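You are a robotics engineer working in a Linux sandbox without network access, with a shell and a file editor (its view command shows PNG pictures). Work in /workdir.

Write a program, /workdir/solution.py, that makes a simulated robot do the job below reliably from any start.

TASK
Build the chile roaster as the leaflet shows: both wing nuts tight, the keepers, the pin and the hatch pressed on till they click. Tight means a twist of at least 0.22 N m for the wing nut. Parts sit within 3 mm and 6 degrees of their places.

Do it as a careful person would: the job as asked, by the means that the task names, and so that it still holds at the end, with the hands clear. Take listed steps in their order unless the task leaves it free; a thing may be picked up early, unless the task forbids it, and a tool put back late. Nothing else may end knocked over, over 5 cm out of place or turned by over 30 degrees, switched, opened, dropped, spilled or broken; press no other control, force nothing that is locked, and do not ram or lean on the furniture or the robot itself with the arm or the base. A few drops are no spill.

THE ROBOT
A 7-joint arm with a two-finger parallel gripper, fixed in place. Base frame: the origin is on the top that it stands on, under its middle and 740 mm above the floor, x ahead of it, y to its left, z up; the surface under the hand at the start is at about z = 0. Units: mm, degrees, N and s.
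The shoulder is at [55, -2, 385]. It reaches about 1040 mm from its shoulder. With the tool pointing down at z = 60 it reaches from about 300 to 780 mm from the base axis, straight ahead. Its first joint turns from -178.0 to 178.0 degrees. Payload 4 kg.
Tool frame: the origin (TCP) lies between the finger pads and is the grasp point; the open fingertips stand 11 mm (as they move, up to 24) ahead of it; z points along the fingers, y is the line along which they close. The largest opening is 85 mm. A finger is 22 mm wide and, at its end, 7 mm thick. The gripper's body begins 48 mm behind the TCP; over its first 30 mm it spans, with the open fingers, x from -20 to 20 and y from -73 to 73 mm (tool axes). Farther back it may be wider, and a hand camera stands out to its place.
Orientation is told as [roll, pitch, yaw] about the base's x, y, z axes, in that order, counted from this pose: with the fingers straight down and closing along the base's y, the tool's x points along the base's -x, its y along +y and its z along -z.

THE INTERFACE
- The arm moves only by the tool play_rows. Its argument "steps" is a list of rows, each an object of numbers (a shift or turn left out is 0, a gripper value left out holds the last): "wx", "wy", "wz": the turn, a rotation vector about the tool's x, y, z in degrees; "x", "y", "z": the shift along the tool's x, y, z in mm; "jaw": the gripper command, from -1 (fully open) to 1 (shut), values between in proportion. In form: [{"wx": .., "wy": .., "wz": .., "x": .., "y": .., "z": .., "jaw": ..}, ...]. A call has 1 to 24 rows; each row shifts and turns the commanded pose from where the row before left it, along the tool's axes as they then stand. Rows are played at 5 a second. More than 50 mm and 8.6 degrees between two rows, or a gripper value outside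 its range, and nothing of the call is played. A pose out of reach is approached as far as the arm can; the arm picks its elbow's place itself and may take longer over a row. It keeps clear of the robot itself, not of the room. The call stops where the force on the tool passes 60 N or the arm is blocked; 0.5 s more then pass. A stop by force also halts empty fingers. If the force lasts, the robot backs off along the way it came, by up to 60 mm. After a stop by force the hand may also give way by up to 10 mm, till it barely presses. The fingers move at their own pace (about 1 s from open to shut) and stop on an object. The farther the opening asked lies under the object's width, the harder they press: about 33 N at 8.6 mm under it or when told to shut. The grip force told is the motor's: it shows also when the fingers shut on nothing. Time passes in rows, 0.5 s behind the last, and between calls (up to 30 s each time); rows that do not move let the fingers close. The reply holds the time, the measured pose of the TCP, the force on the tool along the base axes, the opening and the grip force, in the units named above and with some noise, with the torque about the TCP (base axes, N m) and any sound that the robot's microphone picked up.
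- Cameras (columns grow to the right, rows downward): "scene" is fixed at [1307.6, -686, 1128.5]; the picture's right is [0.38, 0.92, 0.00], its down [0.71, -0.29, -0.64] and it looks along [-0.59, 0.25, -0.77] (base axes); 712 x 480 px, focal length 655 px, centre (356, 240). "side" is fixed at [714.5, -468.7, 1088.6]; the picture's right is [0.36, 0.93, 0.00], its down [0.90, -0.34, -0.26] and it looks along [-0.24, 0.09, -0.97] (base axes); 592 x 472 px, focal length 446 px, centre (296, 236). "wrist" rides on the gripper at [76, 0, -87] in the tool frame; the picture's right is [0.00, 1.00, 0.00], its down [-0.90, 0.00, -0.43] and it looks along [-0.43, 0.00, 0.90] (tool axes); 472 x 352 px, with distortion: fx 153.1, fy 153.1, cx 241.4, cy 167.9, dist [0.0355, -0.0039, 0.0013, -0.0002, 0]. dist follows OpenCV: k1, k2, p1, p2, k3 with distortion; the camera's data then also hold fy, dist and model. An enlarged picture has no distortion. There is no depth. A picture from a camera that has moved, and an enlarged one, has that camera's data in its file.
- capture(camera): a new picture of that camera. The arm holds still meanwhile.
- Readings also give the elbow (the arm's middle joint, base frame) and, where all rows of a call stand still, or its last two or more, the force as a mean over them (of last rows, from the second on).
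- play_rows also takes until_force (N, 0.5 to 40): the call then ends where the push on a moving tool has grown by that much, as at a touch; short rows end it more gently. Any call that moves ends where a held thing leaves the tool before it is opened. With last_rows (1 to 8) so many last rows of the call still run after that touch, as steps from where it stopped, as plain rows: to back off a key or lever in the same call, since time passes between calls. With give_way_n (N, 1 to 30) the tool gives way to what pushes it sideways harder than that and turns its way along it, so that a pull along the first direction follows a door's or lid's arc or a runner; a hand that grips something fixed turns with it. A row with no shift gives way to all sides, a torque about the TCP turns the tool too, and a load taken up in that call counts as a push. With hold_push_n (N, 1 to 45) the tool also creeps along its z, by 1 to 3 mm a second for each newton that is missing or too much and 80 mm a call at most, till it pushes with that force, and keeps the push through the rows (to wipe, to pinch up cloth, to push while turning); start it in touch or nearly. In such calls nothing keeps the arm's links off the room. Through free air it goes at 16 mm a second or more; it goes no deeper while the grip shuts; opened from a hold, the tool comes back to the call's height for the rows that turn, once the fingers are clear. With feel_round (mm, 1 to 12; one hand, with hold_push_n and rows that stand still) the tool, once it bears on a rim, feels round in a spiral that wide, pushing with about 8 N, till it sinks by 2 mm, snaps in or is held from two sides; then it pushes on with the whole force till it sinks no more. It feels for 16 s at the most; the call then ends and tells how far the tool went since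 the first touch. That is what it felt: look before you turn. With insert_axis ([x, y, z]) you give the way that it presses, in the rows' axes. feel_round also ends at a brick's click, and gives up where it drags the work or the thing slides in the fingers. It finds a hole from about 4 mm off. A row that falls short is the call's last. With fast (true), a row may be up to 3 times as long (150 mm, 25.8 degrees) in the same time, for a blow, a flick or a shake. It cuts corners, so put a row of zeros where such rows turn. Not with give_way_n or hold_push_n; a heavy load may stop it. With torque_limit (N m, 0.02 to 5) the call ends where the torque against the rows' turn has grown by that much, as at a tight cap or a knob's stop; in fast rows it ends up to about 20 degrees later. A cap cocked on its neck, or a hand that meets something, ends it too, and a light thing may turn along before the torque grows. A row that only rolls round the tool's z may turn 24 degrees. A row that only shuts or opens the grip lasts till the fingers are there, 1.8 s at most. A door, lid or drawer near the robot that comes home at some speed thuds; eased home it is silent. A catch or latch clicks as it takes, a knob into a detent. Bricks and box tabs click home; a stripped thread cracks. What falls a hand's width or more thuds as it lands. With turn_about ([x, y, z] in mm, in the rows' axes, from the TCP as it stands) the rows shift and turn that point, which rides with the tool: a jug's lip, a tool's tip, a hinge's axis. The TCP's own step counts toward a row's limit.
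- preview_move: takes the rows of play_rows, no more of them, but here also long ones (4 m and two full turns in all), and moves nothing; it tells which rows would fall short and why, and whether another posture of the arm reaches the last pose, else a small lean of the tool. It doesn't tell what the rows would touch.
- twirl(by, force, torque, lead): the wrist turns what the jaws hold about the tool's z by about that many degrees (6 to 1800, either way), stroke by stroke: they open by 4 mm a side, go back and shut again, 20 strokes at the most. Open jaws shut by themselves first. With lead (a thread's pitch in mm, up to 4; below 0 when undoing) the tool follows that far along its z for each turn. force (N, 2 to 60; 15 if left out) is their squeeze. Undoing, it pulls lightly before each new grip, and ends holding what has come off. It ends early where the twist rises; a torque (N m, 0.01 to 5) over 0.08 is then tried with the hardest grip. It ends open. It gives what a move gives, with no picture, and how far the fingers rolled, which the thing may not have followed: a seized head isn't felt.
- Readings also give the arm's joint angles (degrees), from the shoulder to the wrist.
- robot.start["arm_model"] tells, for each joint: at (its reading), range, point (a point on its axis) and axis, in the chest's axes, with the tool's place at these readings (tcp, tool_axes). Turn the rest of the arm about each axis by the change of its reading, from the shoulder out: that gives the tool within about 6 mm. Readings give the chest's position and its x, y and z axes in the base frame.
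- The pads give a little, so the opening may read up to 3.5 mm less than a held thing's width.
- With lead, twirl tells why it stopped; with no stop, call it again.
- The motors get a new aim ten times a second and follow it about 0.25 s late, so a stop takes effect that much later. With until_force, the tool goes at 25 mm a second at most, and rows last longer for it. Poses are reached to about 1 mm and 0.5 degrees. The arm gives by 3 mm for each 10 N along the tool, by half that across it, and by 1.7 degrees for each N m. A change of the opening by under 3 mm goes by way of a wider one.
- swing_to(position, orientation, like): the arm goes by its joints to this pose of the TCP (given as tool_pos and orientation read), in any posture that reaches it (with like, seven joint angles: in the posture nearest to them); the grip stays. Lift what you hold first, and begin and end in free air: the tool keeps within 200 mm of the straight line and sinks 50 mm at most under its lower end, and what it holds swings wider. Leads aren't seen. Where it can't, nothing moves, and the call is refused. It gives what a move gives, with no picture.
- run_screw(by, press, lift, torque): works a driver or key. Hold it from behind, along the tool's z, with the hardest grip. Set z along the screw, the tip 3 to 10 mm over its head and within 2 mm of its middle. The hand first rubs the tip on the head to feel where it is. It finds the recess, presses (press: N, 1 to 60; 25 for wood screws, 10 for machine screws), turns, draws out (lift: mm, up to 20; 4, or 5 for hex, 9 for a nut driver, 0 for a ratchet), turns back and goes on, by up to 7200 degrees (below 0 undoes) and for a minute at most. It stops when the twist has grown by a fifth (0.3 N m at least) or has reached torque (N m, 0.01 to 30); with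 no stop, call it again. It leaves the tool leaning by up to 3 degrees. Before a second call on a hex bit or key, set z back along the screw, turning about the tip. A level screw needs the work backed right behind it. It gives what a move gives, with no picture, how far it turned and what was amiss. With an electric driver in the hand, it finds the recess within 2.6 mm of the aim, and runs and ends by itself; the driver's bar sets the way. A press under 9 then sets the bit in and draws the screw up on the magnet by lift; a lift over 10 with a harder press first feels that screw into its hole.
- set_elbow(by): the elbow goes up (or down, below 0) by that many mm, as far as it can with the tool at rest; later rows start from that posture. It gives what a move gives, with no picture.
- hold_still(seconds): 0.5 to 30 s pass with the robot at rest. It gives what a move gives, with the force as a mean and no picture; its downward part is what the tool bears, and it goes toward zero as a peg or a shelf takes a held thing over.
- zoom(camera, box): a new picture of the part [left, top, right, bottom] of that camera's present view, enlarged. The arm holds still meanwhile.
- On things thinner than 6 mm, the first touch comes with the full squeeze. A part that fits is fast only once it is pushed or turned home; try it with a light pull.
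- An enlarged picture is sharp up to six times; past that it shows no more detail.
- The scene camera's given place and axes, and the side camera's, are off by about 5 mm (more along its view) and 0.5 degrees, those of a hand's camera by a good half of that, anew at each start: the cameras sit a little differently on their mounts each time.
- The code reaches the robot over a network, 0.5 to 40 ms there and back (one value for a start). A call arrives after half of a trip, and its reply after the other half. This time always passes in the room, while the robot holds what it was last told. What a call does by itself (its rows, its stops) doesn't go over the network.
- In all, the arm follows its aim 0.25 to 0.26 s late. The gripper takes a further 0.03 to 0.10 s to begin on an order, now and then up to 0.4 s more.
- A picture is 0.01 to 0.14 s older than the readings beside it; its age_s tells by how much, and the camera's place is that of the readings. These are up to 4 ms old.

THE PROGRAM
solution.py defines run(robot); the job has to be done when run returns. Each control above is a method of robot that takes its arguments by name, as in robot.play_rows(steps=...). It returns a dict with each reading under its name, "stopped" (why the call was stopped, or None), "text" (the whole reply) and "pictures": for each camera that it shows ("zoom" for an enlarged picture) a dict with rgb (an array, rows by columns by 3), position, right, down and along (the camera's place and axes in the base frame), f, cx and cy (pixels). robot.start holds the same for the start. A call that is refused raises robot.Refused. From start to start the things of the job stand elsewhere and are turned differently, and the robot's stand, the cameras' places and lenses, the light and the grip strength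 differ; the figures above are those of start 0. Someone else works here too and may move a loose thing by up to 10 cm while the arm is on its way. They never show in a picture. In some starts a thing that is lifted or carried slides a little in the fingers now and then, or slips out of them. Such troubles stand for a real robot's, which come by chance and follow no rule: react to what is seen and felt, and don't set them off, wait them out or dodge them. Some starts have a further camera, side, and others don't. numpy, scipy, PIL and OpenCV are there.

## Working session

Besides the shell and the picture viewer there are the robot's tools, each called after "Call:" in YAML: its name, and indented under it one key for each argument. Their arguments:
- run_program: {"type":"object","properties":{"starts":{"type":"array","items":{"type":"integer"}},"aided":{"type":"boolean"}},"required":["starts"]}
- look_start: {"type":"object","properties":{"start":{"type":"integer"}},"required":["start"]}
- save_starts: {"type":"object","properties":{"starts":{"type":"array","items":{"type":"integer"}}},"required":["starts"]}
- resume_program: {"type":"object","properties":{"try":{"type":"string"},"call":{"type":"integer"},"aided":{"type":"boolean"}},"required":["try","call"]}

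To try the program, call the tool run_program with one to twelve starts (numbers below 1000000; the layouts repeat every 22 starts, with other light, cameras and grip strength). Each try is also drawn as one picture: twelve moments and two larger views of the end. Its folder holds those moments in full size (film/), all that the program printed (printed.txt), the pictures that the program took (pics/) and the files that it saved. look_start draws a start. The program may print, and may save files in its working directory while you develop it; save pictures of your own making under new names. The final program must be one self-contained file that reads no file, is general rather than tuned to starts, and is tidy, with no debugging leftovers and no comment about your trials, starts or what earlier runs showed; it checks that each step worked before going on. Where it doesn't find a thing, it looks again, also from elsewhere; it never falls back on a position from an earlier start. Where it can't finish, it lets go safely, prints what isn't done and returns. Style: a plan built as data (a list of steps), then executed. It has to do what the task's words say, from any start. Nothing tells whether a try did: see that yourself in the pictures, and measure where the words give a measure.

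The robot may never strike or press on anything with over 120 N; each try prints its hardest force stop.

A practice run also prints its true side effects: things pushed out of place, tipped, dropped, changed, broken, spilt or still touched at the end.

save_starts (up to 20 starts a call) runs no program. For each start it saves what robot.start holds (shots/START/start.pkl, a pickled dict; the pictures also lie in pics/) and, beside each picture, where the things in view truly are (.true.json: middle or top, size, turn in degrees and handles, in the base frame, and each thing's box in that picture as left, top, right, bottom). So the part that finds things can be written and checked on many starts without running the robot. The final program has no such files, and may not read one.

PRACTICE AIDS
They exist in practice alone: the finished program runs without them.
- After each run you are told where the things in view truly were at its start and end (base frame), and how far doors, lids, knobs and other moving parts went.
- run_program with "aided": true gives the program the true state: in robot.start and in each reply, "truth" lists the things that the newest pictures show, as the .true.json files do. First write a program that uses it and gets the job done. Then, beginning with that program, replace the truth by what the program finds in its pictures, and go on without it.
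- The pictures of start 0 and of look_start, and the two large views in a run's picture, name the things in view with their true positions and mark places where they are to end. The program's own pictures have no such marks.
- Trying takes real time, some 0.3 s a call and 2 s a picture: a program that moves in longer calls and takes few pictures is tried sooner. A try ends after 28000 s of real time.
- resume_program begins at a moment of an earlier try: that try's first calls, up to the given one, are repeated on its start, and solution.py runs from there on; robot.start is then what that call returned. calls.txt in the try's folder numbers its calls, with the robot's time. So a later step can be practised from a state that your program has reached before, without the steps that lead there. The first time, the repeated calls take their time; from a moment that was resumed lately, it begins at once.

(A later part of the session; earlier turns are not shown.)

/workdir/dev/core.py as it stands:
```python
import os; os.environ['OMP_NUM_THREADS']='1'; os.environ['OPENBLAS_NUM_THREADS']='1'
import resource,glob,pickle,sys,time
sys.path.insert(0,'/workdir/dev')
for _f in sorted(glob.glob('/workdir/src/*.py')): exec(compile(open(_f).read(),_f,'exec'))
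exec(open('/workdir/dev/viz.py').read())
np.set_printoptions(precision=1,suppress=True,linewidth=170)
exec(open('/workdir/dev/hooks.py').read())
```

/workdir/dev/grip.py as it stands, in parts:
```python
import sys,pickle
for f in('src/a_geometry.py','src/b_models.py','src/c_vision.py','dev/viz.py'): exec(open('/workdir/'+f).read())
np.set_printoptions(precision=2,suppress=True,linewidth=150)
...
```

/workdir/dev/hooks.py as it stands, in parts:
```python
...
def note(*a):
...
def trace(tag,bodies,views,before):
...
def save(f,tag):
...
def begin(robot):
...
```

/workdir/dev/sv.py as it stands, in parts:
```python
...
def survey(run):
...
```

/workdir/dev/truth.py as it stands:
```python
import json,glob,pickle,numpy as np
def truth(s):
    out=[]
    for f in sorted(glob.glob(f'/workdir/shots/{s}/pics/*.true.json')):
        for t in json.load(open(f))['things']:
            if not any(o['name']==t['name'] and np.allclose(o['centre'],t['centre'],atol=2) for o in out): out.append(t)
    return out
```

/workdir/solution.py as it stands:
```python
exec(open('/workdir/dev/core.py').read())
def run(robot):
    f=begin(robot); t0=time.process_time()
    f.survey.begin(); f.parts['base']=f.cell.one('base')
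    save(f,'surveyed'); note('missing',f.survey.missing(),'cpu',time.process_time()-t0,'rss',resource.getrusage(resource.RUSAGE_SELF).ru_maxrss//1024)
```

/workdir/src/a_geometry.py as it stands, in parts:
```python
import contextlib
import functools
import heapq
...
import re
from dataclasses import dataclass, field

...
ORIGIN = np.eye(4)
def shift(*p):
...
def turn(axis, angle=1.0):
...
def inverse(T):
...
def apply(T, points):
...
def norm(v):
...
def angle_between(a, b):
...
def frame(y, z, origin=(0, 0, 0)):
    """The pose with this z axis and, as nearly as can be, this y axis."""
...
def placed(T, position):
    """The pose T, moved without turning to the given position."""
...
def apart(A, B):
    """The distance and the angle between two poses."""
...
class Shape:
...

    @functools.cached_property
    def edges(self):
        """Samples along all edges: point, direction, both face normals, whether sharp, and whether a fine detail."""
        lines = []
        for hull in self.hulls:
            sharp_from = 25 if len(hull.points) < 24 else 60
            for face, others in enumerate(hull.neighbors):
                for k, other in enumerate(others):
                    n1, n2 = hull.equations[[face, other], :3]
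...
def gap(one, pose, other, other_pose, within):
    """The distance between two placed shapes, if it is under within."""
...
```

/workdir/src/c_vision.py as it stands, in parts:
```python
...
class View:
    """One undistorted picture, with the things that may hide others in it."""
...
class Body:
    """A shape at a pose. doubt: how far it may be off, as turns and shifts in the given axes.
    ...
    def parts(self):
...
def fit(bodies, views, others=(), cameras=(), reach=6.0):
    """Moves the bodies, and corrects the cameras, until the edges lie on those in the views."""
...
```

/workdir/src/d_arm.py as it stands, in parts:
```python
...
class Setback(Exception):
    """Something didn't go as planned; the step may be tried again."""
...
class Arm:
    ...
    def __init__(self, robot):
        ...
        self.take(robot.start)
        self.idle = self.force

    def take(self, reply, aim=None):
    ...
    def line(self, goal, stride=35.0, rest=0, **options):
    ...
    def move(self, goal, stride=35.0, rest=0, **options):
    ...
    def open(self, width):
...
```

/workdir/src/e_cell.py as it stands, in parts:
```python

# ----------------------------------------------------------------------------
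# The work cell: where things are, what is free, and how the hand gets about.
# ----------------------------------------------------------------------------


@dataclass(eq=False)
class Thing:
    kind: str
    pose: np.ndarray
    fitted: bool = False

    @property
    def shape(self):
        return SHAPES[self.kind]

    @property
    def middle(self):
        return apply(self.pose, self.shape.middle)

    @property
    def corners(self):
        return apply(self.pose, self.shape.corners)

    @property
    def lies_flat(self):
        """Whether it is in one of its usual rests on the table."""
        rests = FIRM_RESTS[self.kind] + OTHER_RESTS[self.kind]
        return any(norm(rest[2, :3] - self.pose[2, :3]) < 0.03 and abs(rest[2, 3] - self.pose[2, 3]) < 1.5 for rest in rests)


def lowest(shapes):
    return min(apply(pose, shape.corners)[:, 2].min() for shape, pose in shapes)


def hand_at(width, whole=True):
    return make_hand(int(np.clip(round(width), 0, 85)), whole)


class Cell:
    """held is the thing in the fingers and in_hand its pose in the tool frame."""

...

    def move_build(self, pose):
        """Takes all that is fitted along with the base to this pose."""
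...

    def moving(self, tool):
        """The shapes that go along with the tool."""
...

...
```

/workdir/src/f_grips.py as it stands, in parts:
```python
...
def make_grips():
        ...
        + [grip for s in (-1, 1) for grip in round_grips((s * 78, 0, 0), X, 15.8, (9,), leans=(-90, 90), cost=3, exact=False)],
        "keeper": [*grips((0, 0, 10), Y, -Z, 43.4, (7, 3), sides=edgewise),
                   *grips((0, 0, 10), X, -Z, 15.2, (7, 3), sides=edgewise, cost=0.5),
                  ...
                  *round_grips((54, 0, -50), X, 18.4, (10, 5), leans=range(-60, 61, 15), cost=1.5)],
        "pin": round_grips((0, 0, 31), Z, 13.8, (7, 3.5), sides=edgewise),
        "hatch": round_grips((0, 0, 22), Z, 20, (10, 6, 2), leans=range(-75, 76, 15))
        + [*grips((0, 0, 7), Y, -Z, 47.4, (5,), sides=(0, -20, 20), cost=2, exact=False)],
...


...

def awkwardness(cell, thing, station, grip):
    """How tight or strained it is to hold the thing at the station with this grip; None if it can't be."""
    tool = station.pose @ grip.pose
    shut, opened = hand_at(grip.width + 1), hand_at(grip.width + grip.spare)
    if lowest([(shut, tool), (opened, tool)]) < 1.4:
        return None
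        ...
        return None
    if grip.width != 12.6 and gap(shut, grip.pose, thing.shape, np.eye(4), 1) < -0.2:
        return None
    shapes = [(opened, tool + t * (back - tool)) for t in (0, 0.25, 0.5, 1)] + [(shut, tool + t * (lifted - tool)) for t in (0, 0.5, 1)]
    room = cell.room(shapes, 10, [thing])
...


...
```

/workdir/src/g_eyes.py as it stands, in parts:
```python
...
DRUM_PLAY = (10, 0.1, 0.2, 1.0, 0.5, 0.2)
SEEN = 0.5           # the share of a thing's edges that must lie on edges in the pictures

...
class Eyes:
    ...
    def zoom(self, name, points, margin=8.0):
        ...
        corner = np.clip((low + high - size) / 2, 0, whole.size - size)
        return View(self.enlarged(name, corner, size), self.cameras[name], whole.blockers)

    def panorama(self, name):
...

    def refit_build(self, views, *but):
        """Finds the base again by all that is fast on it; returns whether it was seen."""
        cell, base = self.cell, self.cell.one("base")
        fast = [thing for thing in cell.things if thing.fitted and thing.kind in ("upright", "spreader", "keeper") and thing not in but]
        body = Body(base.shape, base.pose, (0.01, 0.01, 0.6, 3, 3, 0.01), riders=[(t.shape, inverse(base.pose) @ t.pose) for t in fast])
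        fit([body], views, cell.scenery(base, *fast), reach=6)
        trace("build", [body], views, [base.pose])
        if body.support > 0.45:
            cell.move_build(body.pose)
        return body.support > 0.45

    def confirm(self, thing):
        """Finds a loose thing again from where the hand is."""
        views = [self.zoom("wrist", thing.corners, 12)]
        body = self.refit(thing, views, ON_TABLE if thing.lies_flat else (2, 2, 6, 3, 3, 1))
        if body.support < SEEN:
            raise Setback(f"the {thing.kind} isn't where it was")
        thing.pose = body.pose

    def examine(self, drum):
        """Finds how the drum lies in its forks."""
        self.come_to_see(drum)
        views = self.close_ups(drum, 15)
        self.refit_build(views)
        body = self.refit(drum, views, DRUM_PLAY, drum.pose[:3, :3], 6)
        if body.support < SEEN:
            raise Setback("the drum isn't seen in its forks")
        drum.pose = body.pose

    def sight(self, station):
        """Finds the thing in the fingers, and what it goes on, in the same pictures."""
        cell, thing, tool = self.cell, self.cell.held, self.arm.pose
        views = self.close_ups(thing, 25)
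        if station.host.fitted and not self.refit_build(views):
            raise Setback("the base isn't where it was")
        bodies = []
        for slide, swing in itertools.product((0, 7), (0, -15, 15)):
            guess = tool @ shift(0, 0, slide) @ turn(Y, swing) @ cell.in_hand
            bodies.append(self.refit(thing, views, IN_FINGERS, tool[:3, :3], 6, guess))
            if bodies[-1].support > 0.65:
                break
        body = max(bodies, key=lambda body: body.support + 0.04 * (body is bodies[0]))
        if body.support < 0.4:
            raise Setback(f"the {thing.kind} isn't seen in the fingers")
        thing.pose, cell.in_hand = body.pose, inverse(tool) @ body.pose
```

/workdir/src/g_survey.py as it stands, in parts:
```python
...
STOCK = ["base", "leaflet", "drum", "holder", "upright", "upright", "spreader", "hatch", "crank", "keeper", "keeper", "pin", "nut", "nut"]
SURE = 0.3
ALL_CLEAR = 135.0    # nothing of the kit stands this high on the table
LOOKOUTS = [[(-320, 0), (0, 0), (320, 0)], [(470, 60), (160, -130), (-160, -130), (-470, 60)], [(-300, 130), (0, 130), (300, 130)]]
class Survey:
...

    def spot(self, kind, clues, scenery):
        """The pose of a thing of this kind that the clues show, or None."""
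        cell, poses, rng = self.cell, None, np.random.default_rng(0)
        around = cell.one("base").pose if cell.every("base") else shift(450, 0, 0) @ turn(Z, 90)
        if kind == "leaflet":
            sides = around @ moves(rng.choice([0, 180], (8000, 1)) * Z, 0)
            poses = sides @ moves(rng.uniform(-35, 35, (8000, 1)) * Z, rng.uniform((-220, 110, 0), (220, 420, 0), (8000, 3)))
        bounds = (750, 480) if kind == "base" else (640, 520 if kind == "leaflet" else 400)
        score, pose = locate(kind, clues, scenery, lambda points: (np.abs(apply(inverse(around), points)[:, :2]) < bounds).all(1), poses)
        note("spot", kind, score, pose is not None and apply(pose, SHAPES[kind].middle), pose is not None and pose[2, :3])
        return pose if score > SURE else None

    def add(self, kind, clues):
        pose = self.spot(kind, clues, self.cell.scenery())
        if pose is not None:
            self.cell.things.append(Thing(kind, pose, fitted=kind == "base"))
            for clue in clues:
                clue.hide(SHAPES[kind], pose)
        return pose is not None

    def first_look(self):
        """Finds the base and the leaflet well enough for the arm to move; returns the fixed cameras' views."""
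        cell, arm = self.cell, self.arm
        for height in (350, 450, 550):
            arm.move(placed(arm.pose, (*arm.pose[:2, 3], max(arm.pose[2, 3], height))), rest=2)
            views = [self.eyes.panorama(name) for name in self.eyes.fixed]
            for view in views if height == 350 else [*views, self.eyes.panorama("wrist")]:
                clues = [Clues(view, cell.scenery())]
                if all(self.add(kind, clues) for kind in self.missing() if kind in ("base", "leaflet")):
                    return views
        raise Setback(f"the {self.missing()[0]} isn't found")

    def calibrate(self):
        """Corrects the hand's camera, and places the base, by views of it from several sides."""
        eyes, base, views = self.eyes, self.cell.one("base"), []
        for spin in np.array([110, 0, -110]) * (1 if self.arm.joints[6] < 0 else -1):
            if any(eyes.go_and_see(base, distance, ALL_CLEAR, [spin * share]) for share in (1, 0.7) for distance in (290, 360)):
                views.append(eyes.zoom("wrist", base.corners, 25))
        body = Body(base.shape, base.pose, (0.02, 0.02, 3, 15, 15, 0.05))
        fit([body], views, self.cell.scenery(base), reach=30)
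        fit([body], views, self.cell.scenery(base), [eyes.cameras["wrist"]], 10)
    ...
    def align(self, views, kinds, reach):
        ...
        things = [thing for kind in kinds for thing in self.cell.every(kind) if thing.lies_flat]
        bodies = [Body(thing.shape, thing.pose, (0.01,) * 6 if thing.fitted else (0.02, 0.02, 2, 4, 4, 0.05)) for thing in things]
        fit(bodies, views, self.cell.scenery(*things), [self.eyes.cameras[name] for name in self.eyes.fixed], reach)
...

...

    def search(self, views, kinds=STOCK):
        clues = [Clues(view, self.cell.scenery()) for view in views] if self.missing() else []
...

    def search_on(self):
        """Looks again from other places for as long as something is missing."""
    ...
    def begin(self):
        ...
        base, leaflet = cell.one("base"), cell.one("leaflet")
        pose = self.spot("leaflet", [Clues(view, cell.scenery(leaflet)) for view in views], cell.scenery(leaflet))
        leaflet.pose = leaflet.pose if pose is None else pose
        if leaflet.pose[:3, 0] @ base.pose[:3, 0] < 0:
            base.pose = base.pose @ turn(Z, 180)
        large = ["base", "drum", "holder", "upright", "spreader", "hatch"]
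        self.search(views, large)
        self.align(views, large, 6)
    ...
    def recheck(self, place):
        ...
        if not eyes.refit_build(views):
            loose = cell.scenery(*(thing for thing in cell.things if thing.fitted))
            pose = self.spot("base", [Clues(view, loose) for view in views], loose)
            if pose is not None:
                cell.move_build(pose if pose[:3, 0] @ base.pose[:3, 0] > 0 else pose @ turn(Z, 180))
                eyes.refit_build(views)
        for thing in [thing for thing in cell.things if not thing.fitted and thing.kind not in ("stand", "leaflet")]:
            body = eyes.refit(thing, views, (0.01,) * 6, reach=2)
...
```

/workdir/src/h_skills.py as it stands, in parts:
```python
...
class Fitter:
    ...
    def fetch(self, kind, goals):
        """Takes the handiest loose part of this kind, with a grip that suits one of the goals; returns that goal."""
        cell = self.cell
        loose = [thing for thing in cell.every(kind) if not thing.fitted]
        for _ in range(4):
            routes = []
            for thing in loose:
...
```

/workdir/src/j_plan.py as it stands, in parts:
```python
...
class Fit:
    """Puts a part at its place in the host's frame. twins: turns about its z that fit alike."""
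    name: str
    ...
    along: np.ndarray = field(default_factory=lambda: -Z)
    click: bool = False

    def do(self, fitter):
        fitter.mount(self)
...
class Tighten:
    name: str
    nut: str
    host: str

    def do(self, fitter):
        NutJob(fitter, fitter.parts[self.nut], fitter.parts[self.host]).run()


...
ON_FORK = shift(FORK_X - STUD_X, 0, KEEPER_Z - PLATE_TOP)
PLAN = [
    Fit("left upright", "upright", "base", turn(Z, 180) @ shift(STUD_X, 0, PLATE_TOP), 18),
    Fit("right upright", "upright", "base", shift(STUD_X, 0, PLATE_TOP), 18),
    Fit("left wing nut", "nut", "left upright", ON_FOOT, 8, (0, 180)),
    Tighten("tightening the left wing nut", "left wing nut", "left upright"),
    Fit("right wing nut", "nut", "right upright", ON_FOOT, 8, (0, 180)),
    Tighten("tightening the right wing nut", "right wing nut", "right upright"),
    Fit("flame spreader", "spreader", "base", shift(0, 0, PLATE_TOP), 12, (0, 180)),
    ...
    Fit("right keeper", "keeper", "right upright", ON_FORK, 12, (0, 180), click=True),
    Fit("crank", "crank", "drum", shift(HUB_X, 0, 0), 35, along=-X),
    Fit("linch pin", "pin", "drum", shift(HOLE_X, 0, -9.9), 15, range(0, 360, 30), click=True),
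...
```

```bash
cd /workdir; cat > /tmp/e.py <<'EOF'
import sys; sys.path.insert(0,'dev'); from ed import *
sub('src/g_survey.py','SURE = 0.3\n','MAYBE, LIKELY, SURE = 0.3, 0.45, 0.62\n')
cut('src/g_survey.py','    def spot(','    def first_look','''    def spot(self, kind, clues, scenery):
        """How sure it is that the clues show a thing of this kind, and its pose."""
        cell, poses, rng = self.cell, None, np.random.default_rng(0)
        around = cell.one("base").pose if cell.every("base") else shift(450, 0, 0) @ turn(Z, 90)
        if kind == "leaflet":
            sides = around @ moves(rng.choice([0, 180], (8000, 1)) * Z, 0)
            poses = sides @ moves(rng.uniform(-35, 35, (8000, 1)) * Z, rng.uniform((-220, 110, 0), (220, 420, 0), (8000, 3)))
        bounds = (750, 480) if kind == "base" else (640, 520 if kind == "leaflet" else 400)
        score, pose = locate(kind, clues, scenery, lambda points: (np.abs(apply(inverse(around), points)[:, :2]) < bounds).all(1), poses)
        note("spot", kind, score, pose is not None and apply(pose, SHAPES[kind].middle), pose is not None and pose[2, :3])
        return score, pose

    def look_closer(self, thing, score):
        """Finds a doubtful thing anew in close pictures; returns how sure it is then."""
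        if not any(self.eyes.go_and_see(thing, distance, ALL_CLEAR) for distance in (270, 330, 400)):
            return score
        scenery = self.cell.scenery(thing)
        clues = [Clues(view, scenery, 0.7) for view in self.eyes.close_ups(thing, 85)]
        near, pose = locate(thing.kind, clues, scenery, lambda points: norm(points - thing.middle) < 30 + thing.shape.radius / 2)
        note("closer", thing.kind, near, pose is not None and apply(pose, thing.shape.middle), pose is not None and pose[2, :3])
        if near > LIKELY:
            thing.pose = pose
        return (score + 2 * near) / 3

    def add(self, kind, clues, doubtful=False):
        """Adds a thing of this kind that the clues show plainly or, if doubtful, that a closer look bears out."""
        cell, masks, found = self.cell, [clue.free.copy() for clue in clues], False
        for _ in range(3 if doubtful else 1):
            score, pose = self.spot(kind, clues, cell.scenery())
            if score < MAYBE:
                break
            thing = Thing(kind, pose, fitted=kind == "base")
            cell.things.append(thing)
            if doubtful:
                found = self.look_closer(thing, score) > LIKELY
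            else:
                found = score > (LIKELY if kind in ("base", "leaflet") else SURE) and thing.lies_flat
            if found:
                break
            cell.things.remove(thing)
            for clue in clues:
                clue.hide(thing.shape, pose, wholly=True)
        for clue, mask in zip(clues, masks):
            clue.free = mask
            if found:
                clue.hide(thing.shape, thing.pose)
        return found

''')
cut('src/g_survey.py','    def search(self','    def search_on','''    def search(self, views, kinds=STOCK, rounds=(False, True)):
        clues = [Clues(view, self.cell.scenery()) for view in views] if self.missing() else []
        for doubtful in rounds:
            for kind in self.missing():
                if kind in kinds:
                    self.add(kind, clues, doubtful)

''')
sub('src/g_survey.py','''        pose = self.spot("leaflet", [Clues(view, cell.scenery(leaflet)) for view in views], cell.scenery(leaflet))
        leaflet.pose = leaflet.pose if pose is None else pose
''','''        score, pose = self.spot("leaflet", [Clues(view, cell.scenery(leaflet)) for view in views], cell.scenery(leaflet))
        leaflet.pose = pose if score > LIKELY else leaflet.pose
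''')
sub('src/g_survey.py','self.search(views, large)','self.search(views, large, [False])')
sub('src/g_survey.py','''            pose = self.spot("base", [Clues(view, loose) for view in views], loose)
            if pose is not None:
''','''            score, pose = self.spot("base", [Clues(view, loose) for view in views], loose)
            if score > MAYBE:
''')
EOF
python /tmp/e.py; cat dev/viz.py; cat dev/t_route.py
```

```text
import sys; sys.path.insert(0,'/workdir/dev')
from mont import mont
def overlay(view,items,scale=1,others=(),crop=None):
    im=cv2.resize(view.rgb,None,fx=scale,fy=scale,interpolation=cv2.INTER_CUBIC)
    allp=[]
    for k,(shape,pose) in enumerate(items):
        P,D,rim=view.outline(shape,pose,[o for j,o in enumerate(items) if j!=k]+list(others),most=3000)
        if not len(P): continue
        px=(view.project(apply(pose,P))[0]+.5)*scale-.5; allp.append(px)
        for u,r in zip(px,rim): cv2.circle(im,tuple(np.round(u*16).astype(int)),12,(0,255,0) if r else (0,255,255),-1,cv2.LINE_AA,4)
    return im
exec(open('/workdir/dev/t_wing.py').read().split("if __name__")[0])
for s in map(int,sys.argv[1:]) if sys.argv[1:] else range(20):
    r=R0(); r.start=pickle.load(open(f'/workdir/shots/{s}/start.pkl','rb')); f=Fitter(r); _n=note; note=lambda *a:0; seed(f,r); note=_n; c=f.cell; out=[]; t0=time.time()
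    for st in PLAN:
        if not isinstance(st,Fit): continue
        goals=[Station(f.parts[st.host],st.place@turn(Z,a),st.along,st.stroke) for a in st.twins]; R=[]; t1=time.time()
        loose=[t for t in c.every(st.kind) if not t.fitted]
        for t in loose:
            try: R.append((*find_route(c,t,Station(c.one('stand'),t.pose),f.stops(t),goals),t))
            except Setback: pass
        if not loose: out.append(st.kind+':?'); t=Thing(st.kind,np.eye(4)); c.things.append(t)
        elif not R: out.append(st.kind+':NONE'); t=loose[0]
        else:
            cost,g,sta,t=min(R,key=lambda r:r[0])
            out.append(f"{st.kind[:4]}:{cost:.0f}/{angle_between((t.pose@g.pose)[:3,2],-Z):.0f}/{angle_between((sta.pose@g.pose)[:3,2],-Z):.0f}{'' if sta in goals else 'R'}")
        if time.time()-t1>3: out[-1]+=f'({time.time()-t1:.0f}s)'
        t.pose=goals[0].pose; t.fitted=True; f.parts[st.name]=t
    print(s,*out,f'{time.time()-t0:.0f}s',flush=True)
```

```bash
cd /workdir; head -20 dev/t_wing.py | cut -c1-200; (timeout 550 python dev/t_route.py 0 1 2 3 4 5 6 7 8 9 > /tmp/r1.txt 2>&1 &) ; timeout 550 python dev/t_route.py 10 11 12 13 14 15 16 17 18 19 > /tmp/r2.txt 2>&1; sleep 15; cat /tmp/r1.txt /tmp/r2.txt
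```

```text
exec(open('/workdir/dev/core.py').read())
from truth import truth
class R0: pass
def mkcell(s):
    r=R0(); r.start=pickle.load(open(f'/workdir/shots/{s}/start.pkl','rb')); c=Cell(r); c.things+=true_things(truth(s)); return c
def wing_grip(lean,side):
    # inner corner of fingertip at (r,z)
    r,z=(8.8,8) if lean<5 else (8.6,9) if lean<15 else (8,11.5) if lean<25 else (6,14.5) if lean<35 else (5,17)
    return shift(r,0,z)@turn(Y,lean)@shift(11,0,0)@turn(Z,side)@DOWN@shift(0,0,-tip_reach(4))
if __name__=='__main__':
  up=SHAPES['upright']
  for lean in (0,10,20,30,40):
    for side in (0,180):
      for w in (4,12):
        print(lean,side,w,''.join('#' if min(gap(hand_at(w),shift(0,0,5+dz)@turn(Z,a)@wing_grip(lean,side),up,np.eye(4),3) for dz in (0,6))>=2 else '.' for a in range(-120,121,5)))
  for s in range(20):
    c=mkcell(s); b=c.one('base')
    for e in (0,180):
        seat=b.pose@turn(Z,e)@shift(126,0,19); d=(seat[:3,3]-SHOULDER)*(1,1,0)
        print(s,e,round(norm(d)),'az',round(np.degrees(np.arctan2(d[1],d[0]))),'dir',round(wrap(np.degrees(np.arctan2(seat[1,0],seat[0,0])-np.arctan2(d[1],d[0])))),end=' | ')
Traceback (most recent call last):
  File "/workdir/dev/t_route.py", line 9, in <module>
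    try: R.append((*find_route(c,t,Station(c.one('stand'),t.pose),f.stops(t),goals),t))
                    ~~~~~~~~~~^^^^^^^^^^^^^^^^^^^^^^^^^^^^^^^^^^^^^^^^^^^^^^^^^^^^^
  File "/workdir/src/f_grips.py", line 171, in find_route
    extra = None if node in done else awkwardness(cell, thing, station, family[i])
                                      ~~~~~~~~~~~^^^^^^^^^^^^^^^^^^^^^^^^^^^^^^^^^
  File "/workdir/src/f_grips.py", line 123, in awkwardness
    if room < 1.5 or not all(cell.arm_is_free(q) for q in postures[:2]):
                         ~~~^^^^^^^^^^^^^^^^^^^^^^^^^^^^^^^^^^^^^^^^^^^
  File "/workdir/src/f_grips.py", line 123, in <genexpr>
    if room < 1.5 or not all(cell.arm_is_free(q) for q in postures[:2]):
                             ~~~~~~~~~~~~~~~~^^^
  File "/workdir/src/e_cell.py", line 102, in arm_is_free
    return self.behind([fore[:3, 3]]) < allowance and lowest([(LINKS[1], fore)]) > 20 and self.room([(LINKS[1], fore)], 12) >= 12
           ~~~~~~~~~~~^^^^^^^^^^^^^^^
  File "/workdir/src/e_cell.py", line 97, in behind
    depths = apply(inverse(self.one("leaflet").pose), [SHOULDER, *points])[:, 1]
                           ~~~~~~~~^^^^^^^^^^^
  File "/workdir/src/e_cell.py", line 53, in one
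    return self.every(kind)[0]
           ~~~~~~~~~~~~~~~~^^^
IndexError: list index out of range
Traceback (most recent call last):
  File "/workdir/dev/t_route.py", line 9, in <module>
    try: R.append((*find_route(c,t,Station(c.one('stand'),t.pose),f.stops(t),goals),t))
                    ~~~~~~~~~~^^^^^^^^^^^^^^^^^^^^^^^^^^^^^^^^^^^^^^^^^^^^^^^^^^^^^
  File "/workdir/src/f_grips.py", line 171, in find_route
    extra = None if node in done else awkwardness(cell, thing, station, family[i])
                                      ~~~~~~~~~~~^^^^^^^^^^^^^^^^^^^^^^^^^^^^^^^^^
  File "/workdir/src/f_grips.py", line 123, in awkwardness
    if room < 1.5 or not all(cell.arm_is_free(q) for q in postures[:2]):
                         ~~~^^^^^^^^^^^^^^^^^^^^^^^^^^^^^^^^^^^^^^^^^^^
  File "/workdir/src/f_grips.py", line 123, in <genexpr>
    if room < 1.5 or not all(cell.arm_is_free(q) for q in postures[:2]):
                             ~~~~~~~~~~~~~~~~^^^
  File "/workdir/src/e_cell.py", line 102, in arm_is_free
    return self.behind([fore[:3, 3]]) < allowance and lowest([(LINKS[1], fore)]) > 20 and self.room([(LINKS[1], fore)], 12) >= 12
           ~~~~~~~~~~~^^^^^^^^^^^^^^^
  File "/workdir/src/e_cell.py", line 97, in behind
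    depths = apply(inverse(self.one("leaflet").pose), [SHOULDER, *points])[:, 1]
                           ~~~~~~~~^^^^^^^^^^^
  File "/workdir/src/e_cell.py", line 53, in one
    return self.every(kind)[0]
           ~~~~~~~~~~~~~~~~^^^
IndexError: list index out of range
```

```bash
cd /workdir; cat > /tmp/e.py <<'EOF'
import sys; sys.path.insert(0,'dev'); from ed import *
sub('src/a_geometry.py','import contextlib\n','import collections\nimport contextlib\n')
sub('src/a_geometry.py','from dataclasses import dataclass, field','from dataclasses import dataclass, field, replace')
sub('src/c_vision.py','@dataclass\nclass Camera','@dataclass(eq=False)\nclass Camera')
# things have hosts
sub('src/e_cell.py','''class Thing:
    kind: str
    pose: np.ndarray
    fitted: bool = False
''','''class Thing:
    """host is what it is fitted to, if anything."""
    kind: str
    pose: np.ndarray
    host: "Thing" = None
''')
cut('src/e_cell.py','    def move_build','    def moving','''    def move(self, thing, pose):
        """Notes a new pose of a thing, and so of all that is fitted to it."""
        for other in self.things:
            if other.host is thing:
                self.move(other, pose @ inverse(thing.pose) @ other.pose)
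        thing.pose = pose

''')
sub('src/g_eyes.py','''        return View(self.enlarged(name, corner, size), self.cameras[name], whole.blockers)
''','''        camera = self.cameras[name] if name == "wrist" else replace(self.cameras[name], doubt=LOCALLY)
        return View(self.enlarged(name, corner, size), camera, whole.blockers)
''')
sub('src/g_eyes.py','SEEN = 0.5 ','LOCALLY = (0.01, 0.01, 0.01, 1.5, 1.5, 1.5)     # how far a corrected fixed camera may be off in one enlarged picture\nSEEN = 0.5 ')
cut('src/g_eyes.py','    def refit_build','    def confirm','''    def refit_build(self, views, *but):
        """Finds the base again by all that is fast on it; returns whether it was seen."""
        cell, base = self.cell, self.cell.one("base")
        fast = [thing for thing in cell.things if thing.host and thing.kind in ("upright", "spreader", "keeper") and thing not in but]
        body = Body(base.shape, base.pose, (0.01, 0.01, 0.6, 3, 3, 0.01), riders=[(t.shape, inverse(base.pose) @ t.pose) for t in fast])
        fit([body], views, cell.scenery(base, *fast), [view.camera for view in views if view.camera.doubt is LOCALLY], 6)
        trace("build", [body], views, [base.pose])
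        if body.support > 0.45:
            cell.move(base, body.pose)
        return body.support > 0.45

    def best_fit(self, thing, views, guesses, doubt, axes=np.eye(3)):
        """The best fit from these poses, of which the first is the likeliest."""
        bodies = []
        for guess in guesses:
            bodies.append(self.refit(thing, views, doubt, axes, 6, guess))
            if bodies[-1].support > 0.7:
                break
        return max(bodies, key=lambda body: body.support + 0.04 * (body is bodies[0]))

''')
cut('src/g_eyes.py','    def confirm',None,'''    def confirm(self, thing):
        """Finds a loose thing again from where the hand is, or gives it up as lost."""
        views = [self.zoom("wrist", thing.corners, 12)] if thing.lies_flat else self.close_ups(thing, 12)
        body = self.refit(thing, views, ON_TABLE if thing.lies_flat else (2, 2, 6, 3, 3, 1))
        thing.pose = body.pose
        if body.support < SEEN:
            self.cell.things.remove(thing)
            raise Setback(f"the {thing.kind} isn't where it was")

    def examine(self, drum):
        """Finds how the drum lies in its forks."""
        self.come_to_see(drum)
        views = self.close_ups(drum, 15)
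        self.refit_build(views)
        body = self.refit(drum, views, DRUM_PLAY, drum.pose[:3, :3], 6)
        if body.support < SEEN:
            raise Setback("the drum isn't seen in its forks")
        self.cell.move(drum, body.pose)

    def inspect(self, thing, station):
        """Finds a part that was let go at or over its station, or gives it up as lost."""
        thing.pose = station.pose
        self.come_to_see(thing)
        views = self.close_ups(thing, 25)
        self.refit_build(views)
        guesses = [shift(-short * station.way) @ station.pose for short in (0, 5, 11, 18)]
        body = self.best_fit(thing, views, guesses, (4, 4, 4, 1.5, 1.5, 2))
        thing.pose = body.pose
        if body.support < 0.45:
            self.cell.things.remove(thing)
            raise Setback(f"the {thing.kind} isn't seen at its place")

    def sight(self, station):
        """Finds the thing in the fingers, and what it goes on, in the same pictures."""
        cell, thing, tool = self.cell, self.cell.held, self.arm.pose
        views = self.close_ups(thing, 25)
        if not self.refit_build(views):
            raise Setback("the base isn't where it was")
        guesses = [shift(0, 0, -slide) @ tool @ turn(Y, swing) @ cell.in_hand for slide in (0, 7) for swing in (0, -15, 15)]
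        body = self.best_fit(thing, views, guesses, IN_FINGERS, tool[:3, :3])
        if body.support < 0.4:
            raise Setback(f"the {thing.kind} isn't seen in the fingers")
        thing.pose, cell.in_hand = body.pose, inverse(tool) @ body.pose
''')
sub('src/g_eyes.py','def sight(self, station)','def sight(self)')
sub('src/g_survey.py','Thing(kind, pose, fitted=kind == "base")','Thing(kind, pose, cell.one("stand") if kind == "base" else None)')
sub('src/g_survey.py','if thing.fitted else (0.02','if thing.host else (0.02')
sub('src/g_survey.py','for thing in cell.things if thing.fitted))','for thing in cell.things if thing.host))')
sub('src/g_survey.py','cell.move_build(pose if','cell.move(base, pose if')
sub('src/g_survey.py','if not thing.fitted and thing.kind not in ("stand", "leaflet")]:','if thing.kind not in ("stand", "base", "leaflet") and thing.lies_flat]:')
sub('src/g_survey.py','''        cell = self.cell
        views = self.first_look()
''','''        cell = self.cell
        cell.things = cell.every("stand")
        views = self.first_look()
''')
sub('src/f_grips.py','''def awkwardness(cell, thing, station, grip):
    """How tight or strained it is to hold the thing at the station with this grip; None if it can't be."""''','''def awkwardness(cell, thing, station, grip, least=1.4):
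    """How tight or strained it is to hold the thing at the station with this grip; None if under least mm are left."""''')
sub('src/f_grips.py','(opened, tool)]) < 1.4:','(opened, tool)]) < least:')
sub('src/f_grips.py','''    if grip.width != 12.6 and gap(shut, grip.pose, thing.shape, np.eye(4), 1) < -0.2:
        return None
''','')
sub('src/f_grips.py','if room < 1.5 or','if room < least or')
sub('src/f_grips.py','''            extra = None if node in done else awkwardness(cell, thing, station, family[i])
''','''            extra = awkwardness(cell, thing, station, family[i]) if node not in done and suits(thing.kind, family[i]) else None
''')
sub('src/f_grips.py','''@dataclass(eq=False)
class Station''','''@functools.cache
def suits(kind, grip):
    """Whether the shut hand keeps off the rest of the part; the drum is hollow."""
    return kind == "drum" and grip.exact or gap(hand_at(grip.width + 1), grip.pose, SHAPES[kind], ORIGIN, 1) > -0.2


@dataclass(eq=False)
class Station''')
sub('src/f_grips.py','grips((0, 0, 10), Y, -Z, 43.4,','grips((0, 0, 10), Y, -Z, 43.8,')
sub('src/f_grips.py','''        "pin": round_grips((0, 0, 31), Z, 13.8, (7, 3.5), sides=edgewise),
''','''        "pin": round_grips((0, 0, 31), Z, 14, (7, 3.5), sides=edgewise) + round_grips((0, 0, 28.5), Z, 14, (5,), cost=1),
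''')
open('src/h_skills.py','w').write('''

# ----------------------------------------------------------------------------
# Fetching a part and fitting it, and setting things right after a setback.
# ----------------------------------------------------------------------------

GIVE = 0.7           # the arm gives by up to so many mm for each N
HOME = 3.5           # a part that stops this near to its place is taken to be in


class Fitter:
    """parts holds what is fitted so far, by name. The part in hand comes from source and is bound for goal."""

    def __init__(self, robot):
        self.cell = Cell(robot)
        self.arm, self.eyes = self.cell.arm, Eyes(self.cell)
        self.survey, self.parts = Survey(self.eyes), {}
        self.grip = self.source = self.goal = None

    def carry_on(self):
        self.cell.held.pose = self.arm.pose @ self.cell.in_hand

    def present_grip(self):
        return replace(self.grip, pose=inverse(self.cell.in_hand))

    def pick(self, thing):
        cell, arm, grip = self.cell, self.arm, self.grip
        arm.open(grip.width + grip.spare)
        cell.travel(thing.pose @ grip.pose @ shift(0, 0, -STAND_OFF))
        self.eyes.confirm(thing)
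        tool = thing.pose @ grip.pose
        arm.move(tool @ shift(0, 0, 10 - STAND_OFF))
        arm.line(tool, 5, rest=1, until_force=6)
        if apart(arm.pose, tool)[0] < 4:
            arm.shut()
        note("gripped", arm.width, grip.width, (inverse(tool) @ arm.pose)[:3, 3], arm.force)
        if abs(arm.width - grip.width) > 3.5:
            arm.open(grip.width + grip.spare)
            arm.move(tool @ shift(0, 0, -STAND_OFF), 15)
            cell.things.remove(thing)
            raise Setback(f"the fingers missed the {thing.kind}")
        cell.held, cell.in_hand = thing, shift((inverse(arm.pose) @ tool)[:3, 3] * (1, 0, 1)) @ inverse(grip.pose)
        arm.move(shift(-self.source.way * (self.source.stroke + 15)) @ arm.aim, 10, rest=2)

    def stops(self, thing):
        """Stations on the table where the thing may be put down to be gripped anew."""
        table = self.cell.one("stand")
        return [Station(table, shift(*spot, 0) @ turn(Z, yaw) @ rest, stroke=10, cost=cost)
                for cost, spot in self.cell.free_spots(thing) for rest in FIRM_RESTS[thing.kind] for yaw in range(0, 360, 45)]

    def route(self, thing, goals):
        """The cost of taking this thing to a goal, the station it starts from, the first grip and where that leads."""
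        source = Station(self.cell.one("stand"), thing.pose)
        if apart(thing.pose, goals[0].pose)[0] < goals[0].stroke:
            source.along, source.stroke = goals[0].way, goals[0].stroke
        cost, grip, station = find_route(self.cell, thing, source, self.stops(thing), goals)
        return cost, source, grip, station

    def fetch(self, kind, goals):
        """Takes the handiest loose part of this kind, with a grip that suits one of the goals."""
        loose = [thing for thing in self.cell.every(kind) if not thing.host]
        if not loose:
            raise Setback(f"no {kind} is found")
        loose = [thing for thing in loose if apart(thing.pose, goals[0].pose)[0] < 60] or loose
        for _ in range(4):
            routes = []
            for thing in loose:
                with contextlib.suppress(Setback):
                    routes.append((*self.route(thing, goals), thing))
            if not routes:
                break
            cost, self.source, self.grip, self.goal, thing = min(routes, key=lambda route: route[0])
            note("route", kind, cost, "lean", angle_between((thing.pose @ self.grip.pose)[:3, 2], -Z), angle_between((self.goal.pose @ self.grip.pose)[:3, 2], -Z), self.grip.width, self.grip.spare, self.goal in goals)
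            self.pick(thing)
            if self.goal in goals:
                return thing
            self.put_down(self.goal)
            loose = [thing]
        raise Setback(f"no grip leads the {kind} to its place")

    def tool_for(self, station, short):
        return shift(-station.way * short) @ station.pose @ inverse(self.cell.in_hand)

    def offset(self, station):
        """How far the held thing is short of the station, and beside the way there."""
        self.carry_on()
        miss = self.cell.held.pose[:3, 3] - station.pose[:3, 3]
        return -miss @ station.way, miss - station.way * (miss @ station.way)

    def bring(self, station):
        """Takes the held thing to just short of where it goes in, by what the cameras see of both."""
        cell, arm = self.cell, self.arm
        cell.travel(self.tool_for(station, station.stroke + 14))
        self.carry_on()
        self.eyes.sight()
        if awkwardness(cell, cell.held, station, self.present_grip(), -0.5) is None:
            raise Setback(f"the {cell.held.kind} has slid too far in the fingers")
        arm.move(self.tool_for(station, station.stroke + 7), 5, rest=1)
        for _ in range(2):
            arm.move(shift(station.way * 2 - 0.7 * self.offset(station)[1]) @ arm.aim, 5, rest=1)
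        note("over", self.offset(station))

    def push(self, station, force, past):
        """Moves the held thing in until it meets this force or is this far past its place; returns how far short it is."""
        arm = self.arm
        arm.line(shift(station.way * (self.offset(station)[0] + past)) @ arm.aim, 2.5, until_force=force)
        note("pushed", force, self.offset(station), arm.force, arm.width, arm.stopped and arm.stopped[18:50], arm.sounds)
        return self.offset(station)[0]

    def let_go(self, lead):
        """Opens the fingers with the tool's aim this far ahead of the tool, and draws back."""
        cell, arm = self.cell, self.arm
        arm.move(placed(arm.aim, arm.pose[:3, 3] + lead), rest=1)
        self.carry_on()
        arm.open(self.grip.width + self.grip.spare)
        cell.held = None
        arm.move(arm.pose @ shift(0, 0, -STAND_OFF), 15, rest=2)

    def put_down(self, station):
        thing = self.cell.held
        self.cell.travel(self.tool_for(station, station.stroke + 20))
        self.push(station, 2.5, 8)
        self.let_go(0 * Z)
        thing.pose = placed(station.pose, (*thing.pose[:2, 3], station.pose[2, 3]))
        self.eyes.confirm(thing)

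    def has_clicked(self):
        heard = [word for word in self.arm.sounds if word in ("snap", "click", "pop")]
        return bool(heard) and heard[-1] != "pop"

    def press_home(self, station, click):
        """Presses the held part in, feeling for its place if need be; returns whether it is in."""
        arm = self.arm
        short = self.push(station, 4, 5)
        if short > HOME and not self.has_clicked():
            arm.press(station.way, 9, feel_round=3)
            short = self.offset(station)[0]
            note("felt", self.offset(station), arm.force, arm.stopped, arm.sounds)
        for force in (10, 16, 26):
            if click and not self.has_clicked() and short < HOME + 3:
                self.push(station, force, 2 + force * GIVE)
        return self.has_clicked() if click else short < HOME

    def slide_home(self, station):
        """Slides the held part, which meets no stop, to its place; returns whether it is there."""
        self.push(station, 3, 0)
        for _ in range(2):
            if abs(self.offset(station)[0]) < 8:
                self.arm.line(shift(station.way * self.offset(station)[0]) @ self.arm.aim, 2.5, rest=2, until_force=3)
        note("slid", self.offset(station))
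        return abs(self.offset(station)[0]) < 2

    def insert(self, station, step):
        arm = self.arm
        for _ in range(3):
            self.bring(station)
            arm.sounds = []
            home = self.slide_home(station) if step.slides else self.press_home(station, step.click)
            if arm.is_empty:
                break
            if home:
                return
            arm.move(shift(-station.way * (station.stroke + 14 - self.offset(station)[0])) @ arm.aim, 5)
        raise Setback(f"the {step.kind} doesn't go in")

    def mount(self, step):
        host = self.parts[step.host]
        if host.kind == "drum":
            self.eyes.examine(host)
        thing = self.fetch(step.kind, [Station(host, step.place @ turn(Z, angle), step.along, step.stroke) for angle in step.twins])
        station = self.goal
        self.insert(station, step)
        self.let_go(station.way * 1.8 * step.click)
        self.eyes.inspect(thing, station)
        off, tilt = norm(thing.middle - apply(station.pose, thing.shape.middle)), angle_between(thing.pose[:3, 2], station.pose[:3, 2])
        note("sits", off, tilt, self.arm.sounds)
        if off > HOME or tilt > 7 or step.click and not self.has_clicked():
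            raise Setback(f"the {step.kind} doesn't sit right")
        thing.pose, thing.host, self.parts[step.name] = station.pose, host, thing

    def set_aside(self):
        """Puts the held thing down in a firm rest if its grip allows that, else back where it was."""
        cell, grip = self.cell, self.present_grip()
        leans = [(angle_between((station.pose @ grip.pose)[:3, 2], -Z), station) for station in self.stops(cell.held)]
        for lean, station in sorted(leans, key=lambda option: option[1].cost + (option[0] / 32) ** 2):
            if lean < 66 and awkwardness(cell, cell.held, station, grip) is not None:
                return self.put_down(station)
        self.put_down(self.source)

    def rise(self):
        """Takes the hand straight up, as far as it can, clear of all that stands on the table."""
        arm = self.arm
        for rise in np.arange(ALL_CLEAR + 70 - lowest(self.cell.moving(arm.pose)), 5, -25):
            if self.cell.can_reach(shift(0, 0, rise) @ arm.pose):
                return arm.line(shift(0, 0, rise) @ arm.pose, 5, until_force=15)

    def empty_hand(self):
        """Puts down what the hand holds, or notes where it has dropped, and takes the hand clear."""
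        cell, thing = self.cell, self.cell.held
        if thing and self.arm.is_empty:
            self.carry_on()
            cell.held = None
            if apart(thing.pose, self.goal.pose)[0] < self.goal.stroke + 30:
                with contextlib.suppress(Setback):
                    self.eyes.inspect(thing, self.goal)
            else:
                cell.things.remove(thing)
        elif thing:
            with contextlib.suppress(Setback):
                self.set_aside()
            if cell.held:
                raise Setback(f"the {thing.kind} can't be put down")
        self.rise()

    def recover(self):
        place = self.arm.pose[:3, 3]
        if self.grip:
            self.grip.cost += 1
        self.empty_hand()
        self.survey.recheck(place)
''')
sub('src/d_arm.py','''        self.idle = self.force
''','''
    @property
    def is_empty(self):
        """Whether the fingers have shut on nothing."""
        return self.width < 1.5
''')
sub('src/j_plan.py','''    """Puts a part at its place in the host's frame. twins: turns about its z that fit alike."""''','''    """Puts a part at its place in the host's frame, going in by stroke. twins: turns about its z that fit alike."""''')
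sub('src/j_plan.py','    click: bool = False\n','    click: bool = False\n    slides: bool = False\n')
sub('src/j_plan.py','35, along=-X),','35, along=-X, slides=True),')
sub('src/j_plan.py','''@dataclass(eq=False)
class Fit:''','''@dataclass(eq=False)
class TakeStock:
    name: str

    def do(self, fitter):
        fitter.survey.begin()
        fitter.parts[self.name] = fitter.cell.one("base")


@dataclass(eq=False)
class Fit:''')
sub('src/j_plan.py','''        NutJob(fitter, fitter.parts[self.nut], fitter.parts[self.host]).run()
''','''        nut = fitter.parts.pop(self.nut)
        try:
            NutJob(fitter, nut).run()
        finally:
            if nut in fitter.cell.things:
                fitter.parts[self.nut] = nut
        fitter.parts[self.name] = nut
''')
sub('src/j_plan.py','    nut: str\n    host: str\n','    nut: str\n')
sub('src/j_plan.py',', "left wing nut", "left upright")',', "left wing nut")')
sub('src/j_plan.py',', "right wing nut", "right upright")',', "right wing nut")')
sub('src/j_plan.py','PLAN = [\n','PLAN = [\n    TakeStock("base"),\n')
open('src/j_plan.py','a').write('''

def run(robot):
    fitter, setbacks, troubled = begin(robot), collections.Counter(), False
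    while todo := [step for step in PLAN if step.name not in fitter.parts]:
        step = todo[0]
        if setbacks[step.name] >= 8 or sum(setbacks.values()) >= 30:
            break
        try:
            if troubled and fitter.parts:
                fitter.recover()
            save(fitter, step.name)
            step.do(fitter)
            troubled = False
        except (Setback, robot.Refused) as trouble:
            print(f"{step.name}: {trouble}")
            setbacks[step.name] += 1
            troubled = True
    with contextlib.suppress(Setback, robot.Refused):
        if fitter.parts:
            fitter.empty_hand()
    print("Not done: " + ", ".join(step.name for step in todo) if todo else "The roaster is built.")
''')
EOF
python /tmp/e.py; grep -n "fitted\|idle" src/*.py dev/hooks.py | cut -c1-150; grep -rn "gripped\|shut\|width" runs/029_start18/printed.txt | tail -5 | cut -c1-200; tail -12 runs/029_start18/printed.txt | cut -c1-200
```

```text
src/e_cell.py:10:    """host is what it is fitted to, if anything."""
src/e_cell.py:60:        """Notes a new pose of a thing, and so of all that is fitted to it."""
src/f_search.py:4:# Finding a part anywhere: many guesses, judged by colours and edges, then fitted.
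src/h_skills.py:12:    """parts holds what is fitted so far, by name. The part in hand comes from source and is bound for goal."""
dev/hooks.py:39:    b=f.cell.one('base'); b.fitted=True
dev/hooks.py:47:    pickle.dump(dict(things=[(t.kind,t.pose,t.fitted) for t in f.cell.things],held=f.cell.things.index(f.cell.held) if f.cell.held els
47:129 gripped 12.7 12.6 [-0.31 -0.86 -0.4] [-0.08 -0.17 0.05]
61:163 gripped 43.9 43.4 [0.38 -0.26 -1.28] [-0.01 -0.11 0.1]
78:207 gripped 44.1 43.4 [0.57 -0.54 -0.68] [-0.37 0.21 0.16]
95:266 gripped 18.3 18.4 [-0.44 -0.18 0.17] [0.12 0.29 0.21]
109:311 gripped 14.3 13.8 [-0.72 0.15 -0.31] [0.25 0.12 0.07]
  File "/workdir/src/h_skills.py", line 126, in insert
    self.bring(station)
    ~~~~~~~~~~^^^^^^^^^
  File "/workdir/src/h_skills.py", line 81, in bring
    self.cell.travel(self.tool_for(station, station.stroke + 12))
    ~~~~~~~~~~~~~~~~^^^^^^^^^^^^^^^^^^^^^^^^^^^^^^^^^^^^^^^^^^^^^
  File "/workdir/src/e_cell.py", line 148, in travel
    if not arm.swing(link_poses(q)[2], q):
           ~~~~~~~~~^^^^^^^^^^^^^^^^^^^^^
  File "/workdir/src/d_arm.py", line 112, in swing
    raise Setback(f"a swing was stopped ({self.stopped})")
<run_path>.Setback: a swing was stopped (the held thing left the tool; the commanded pose is now the measured one)
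```

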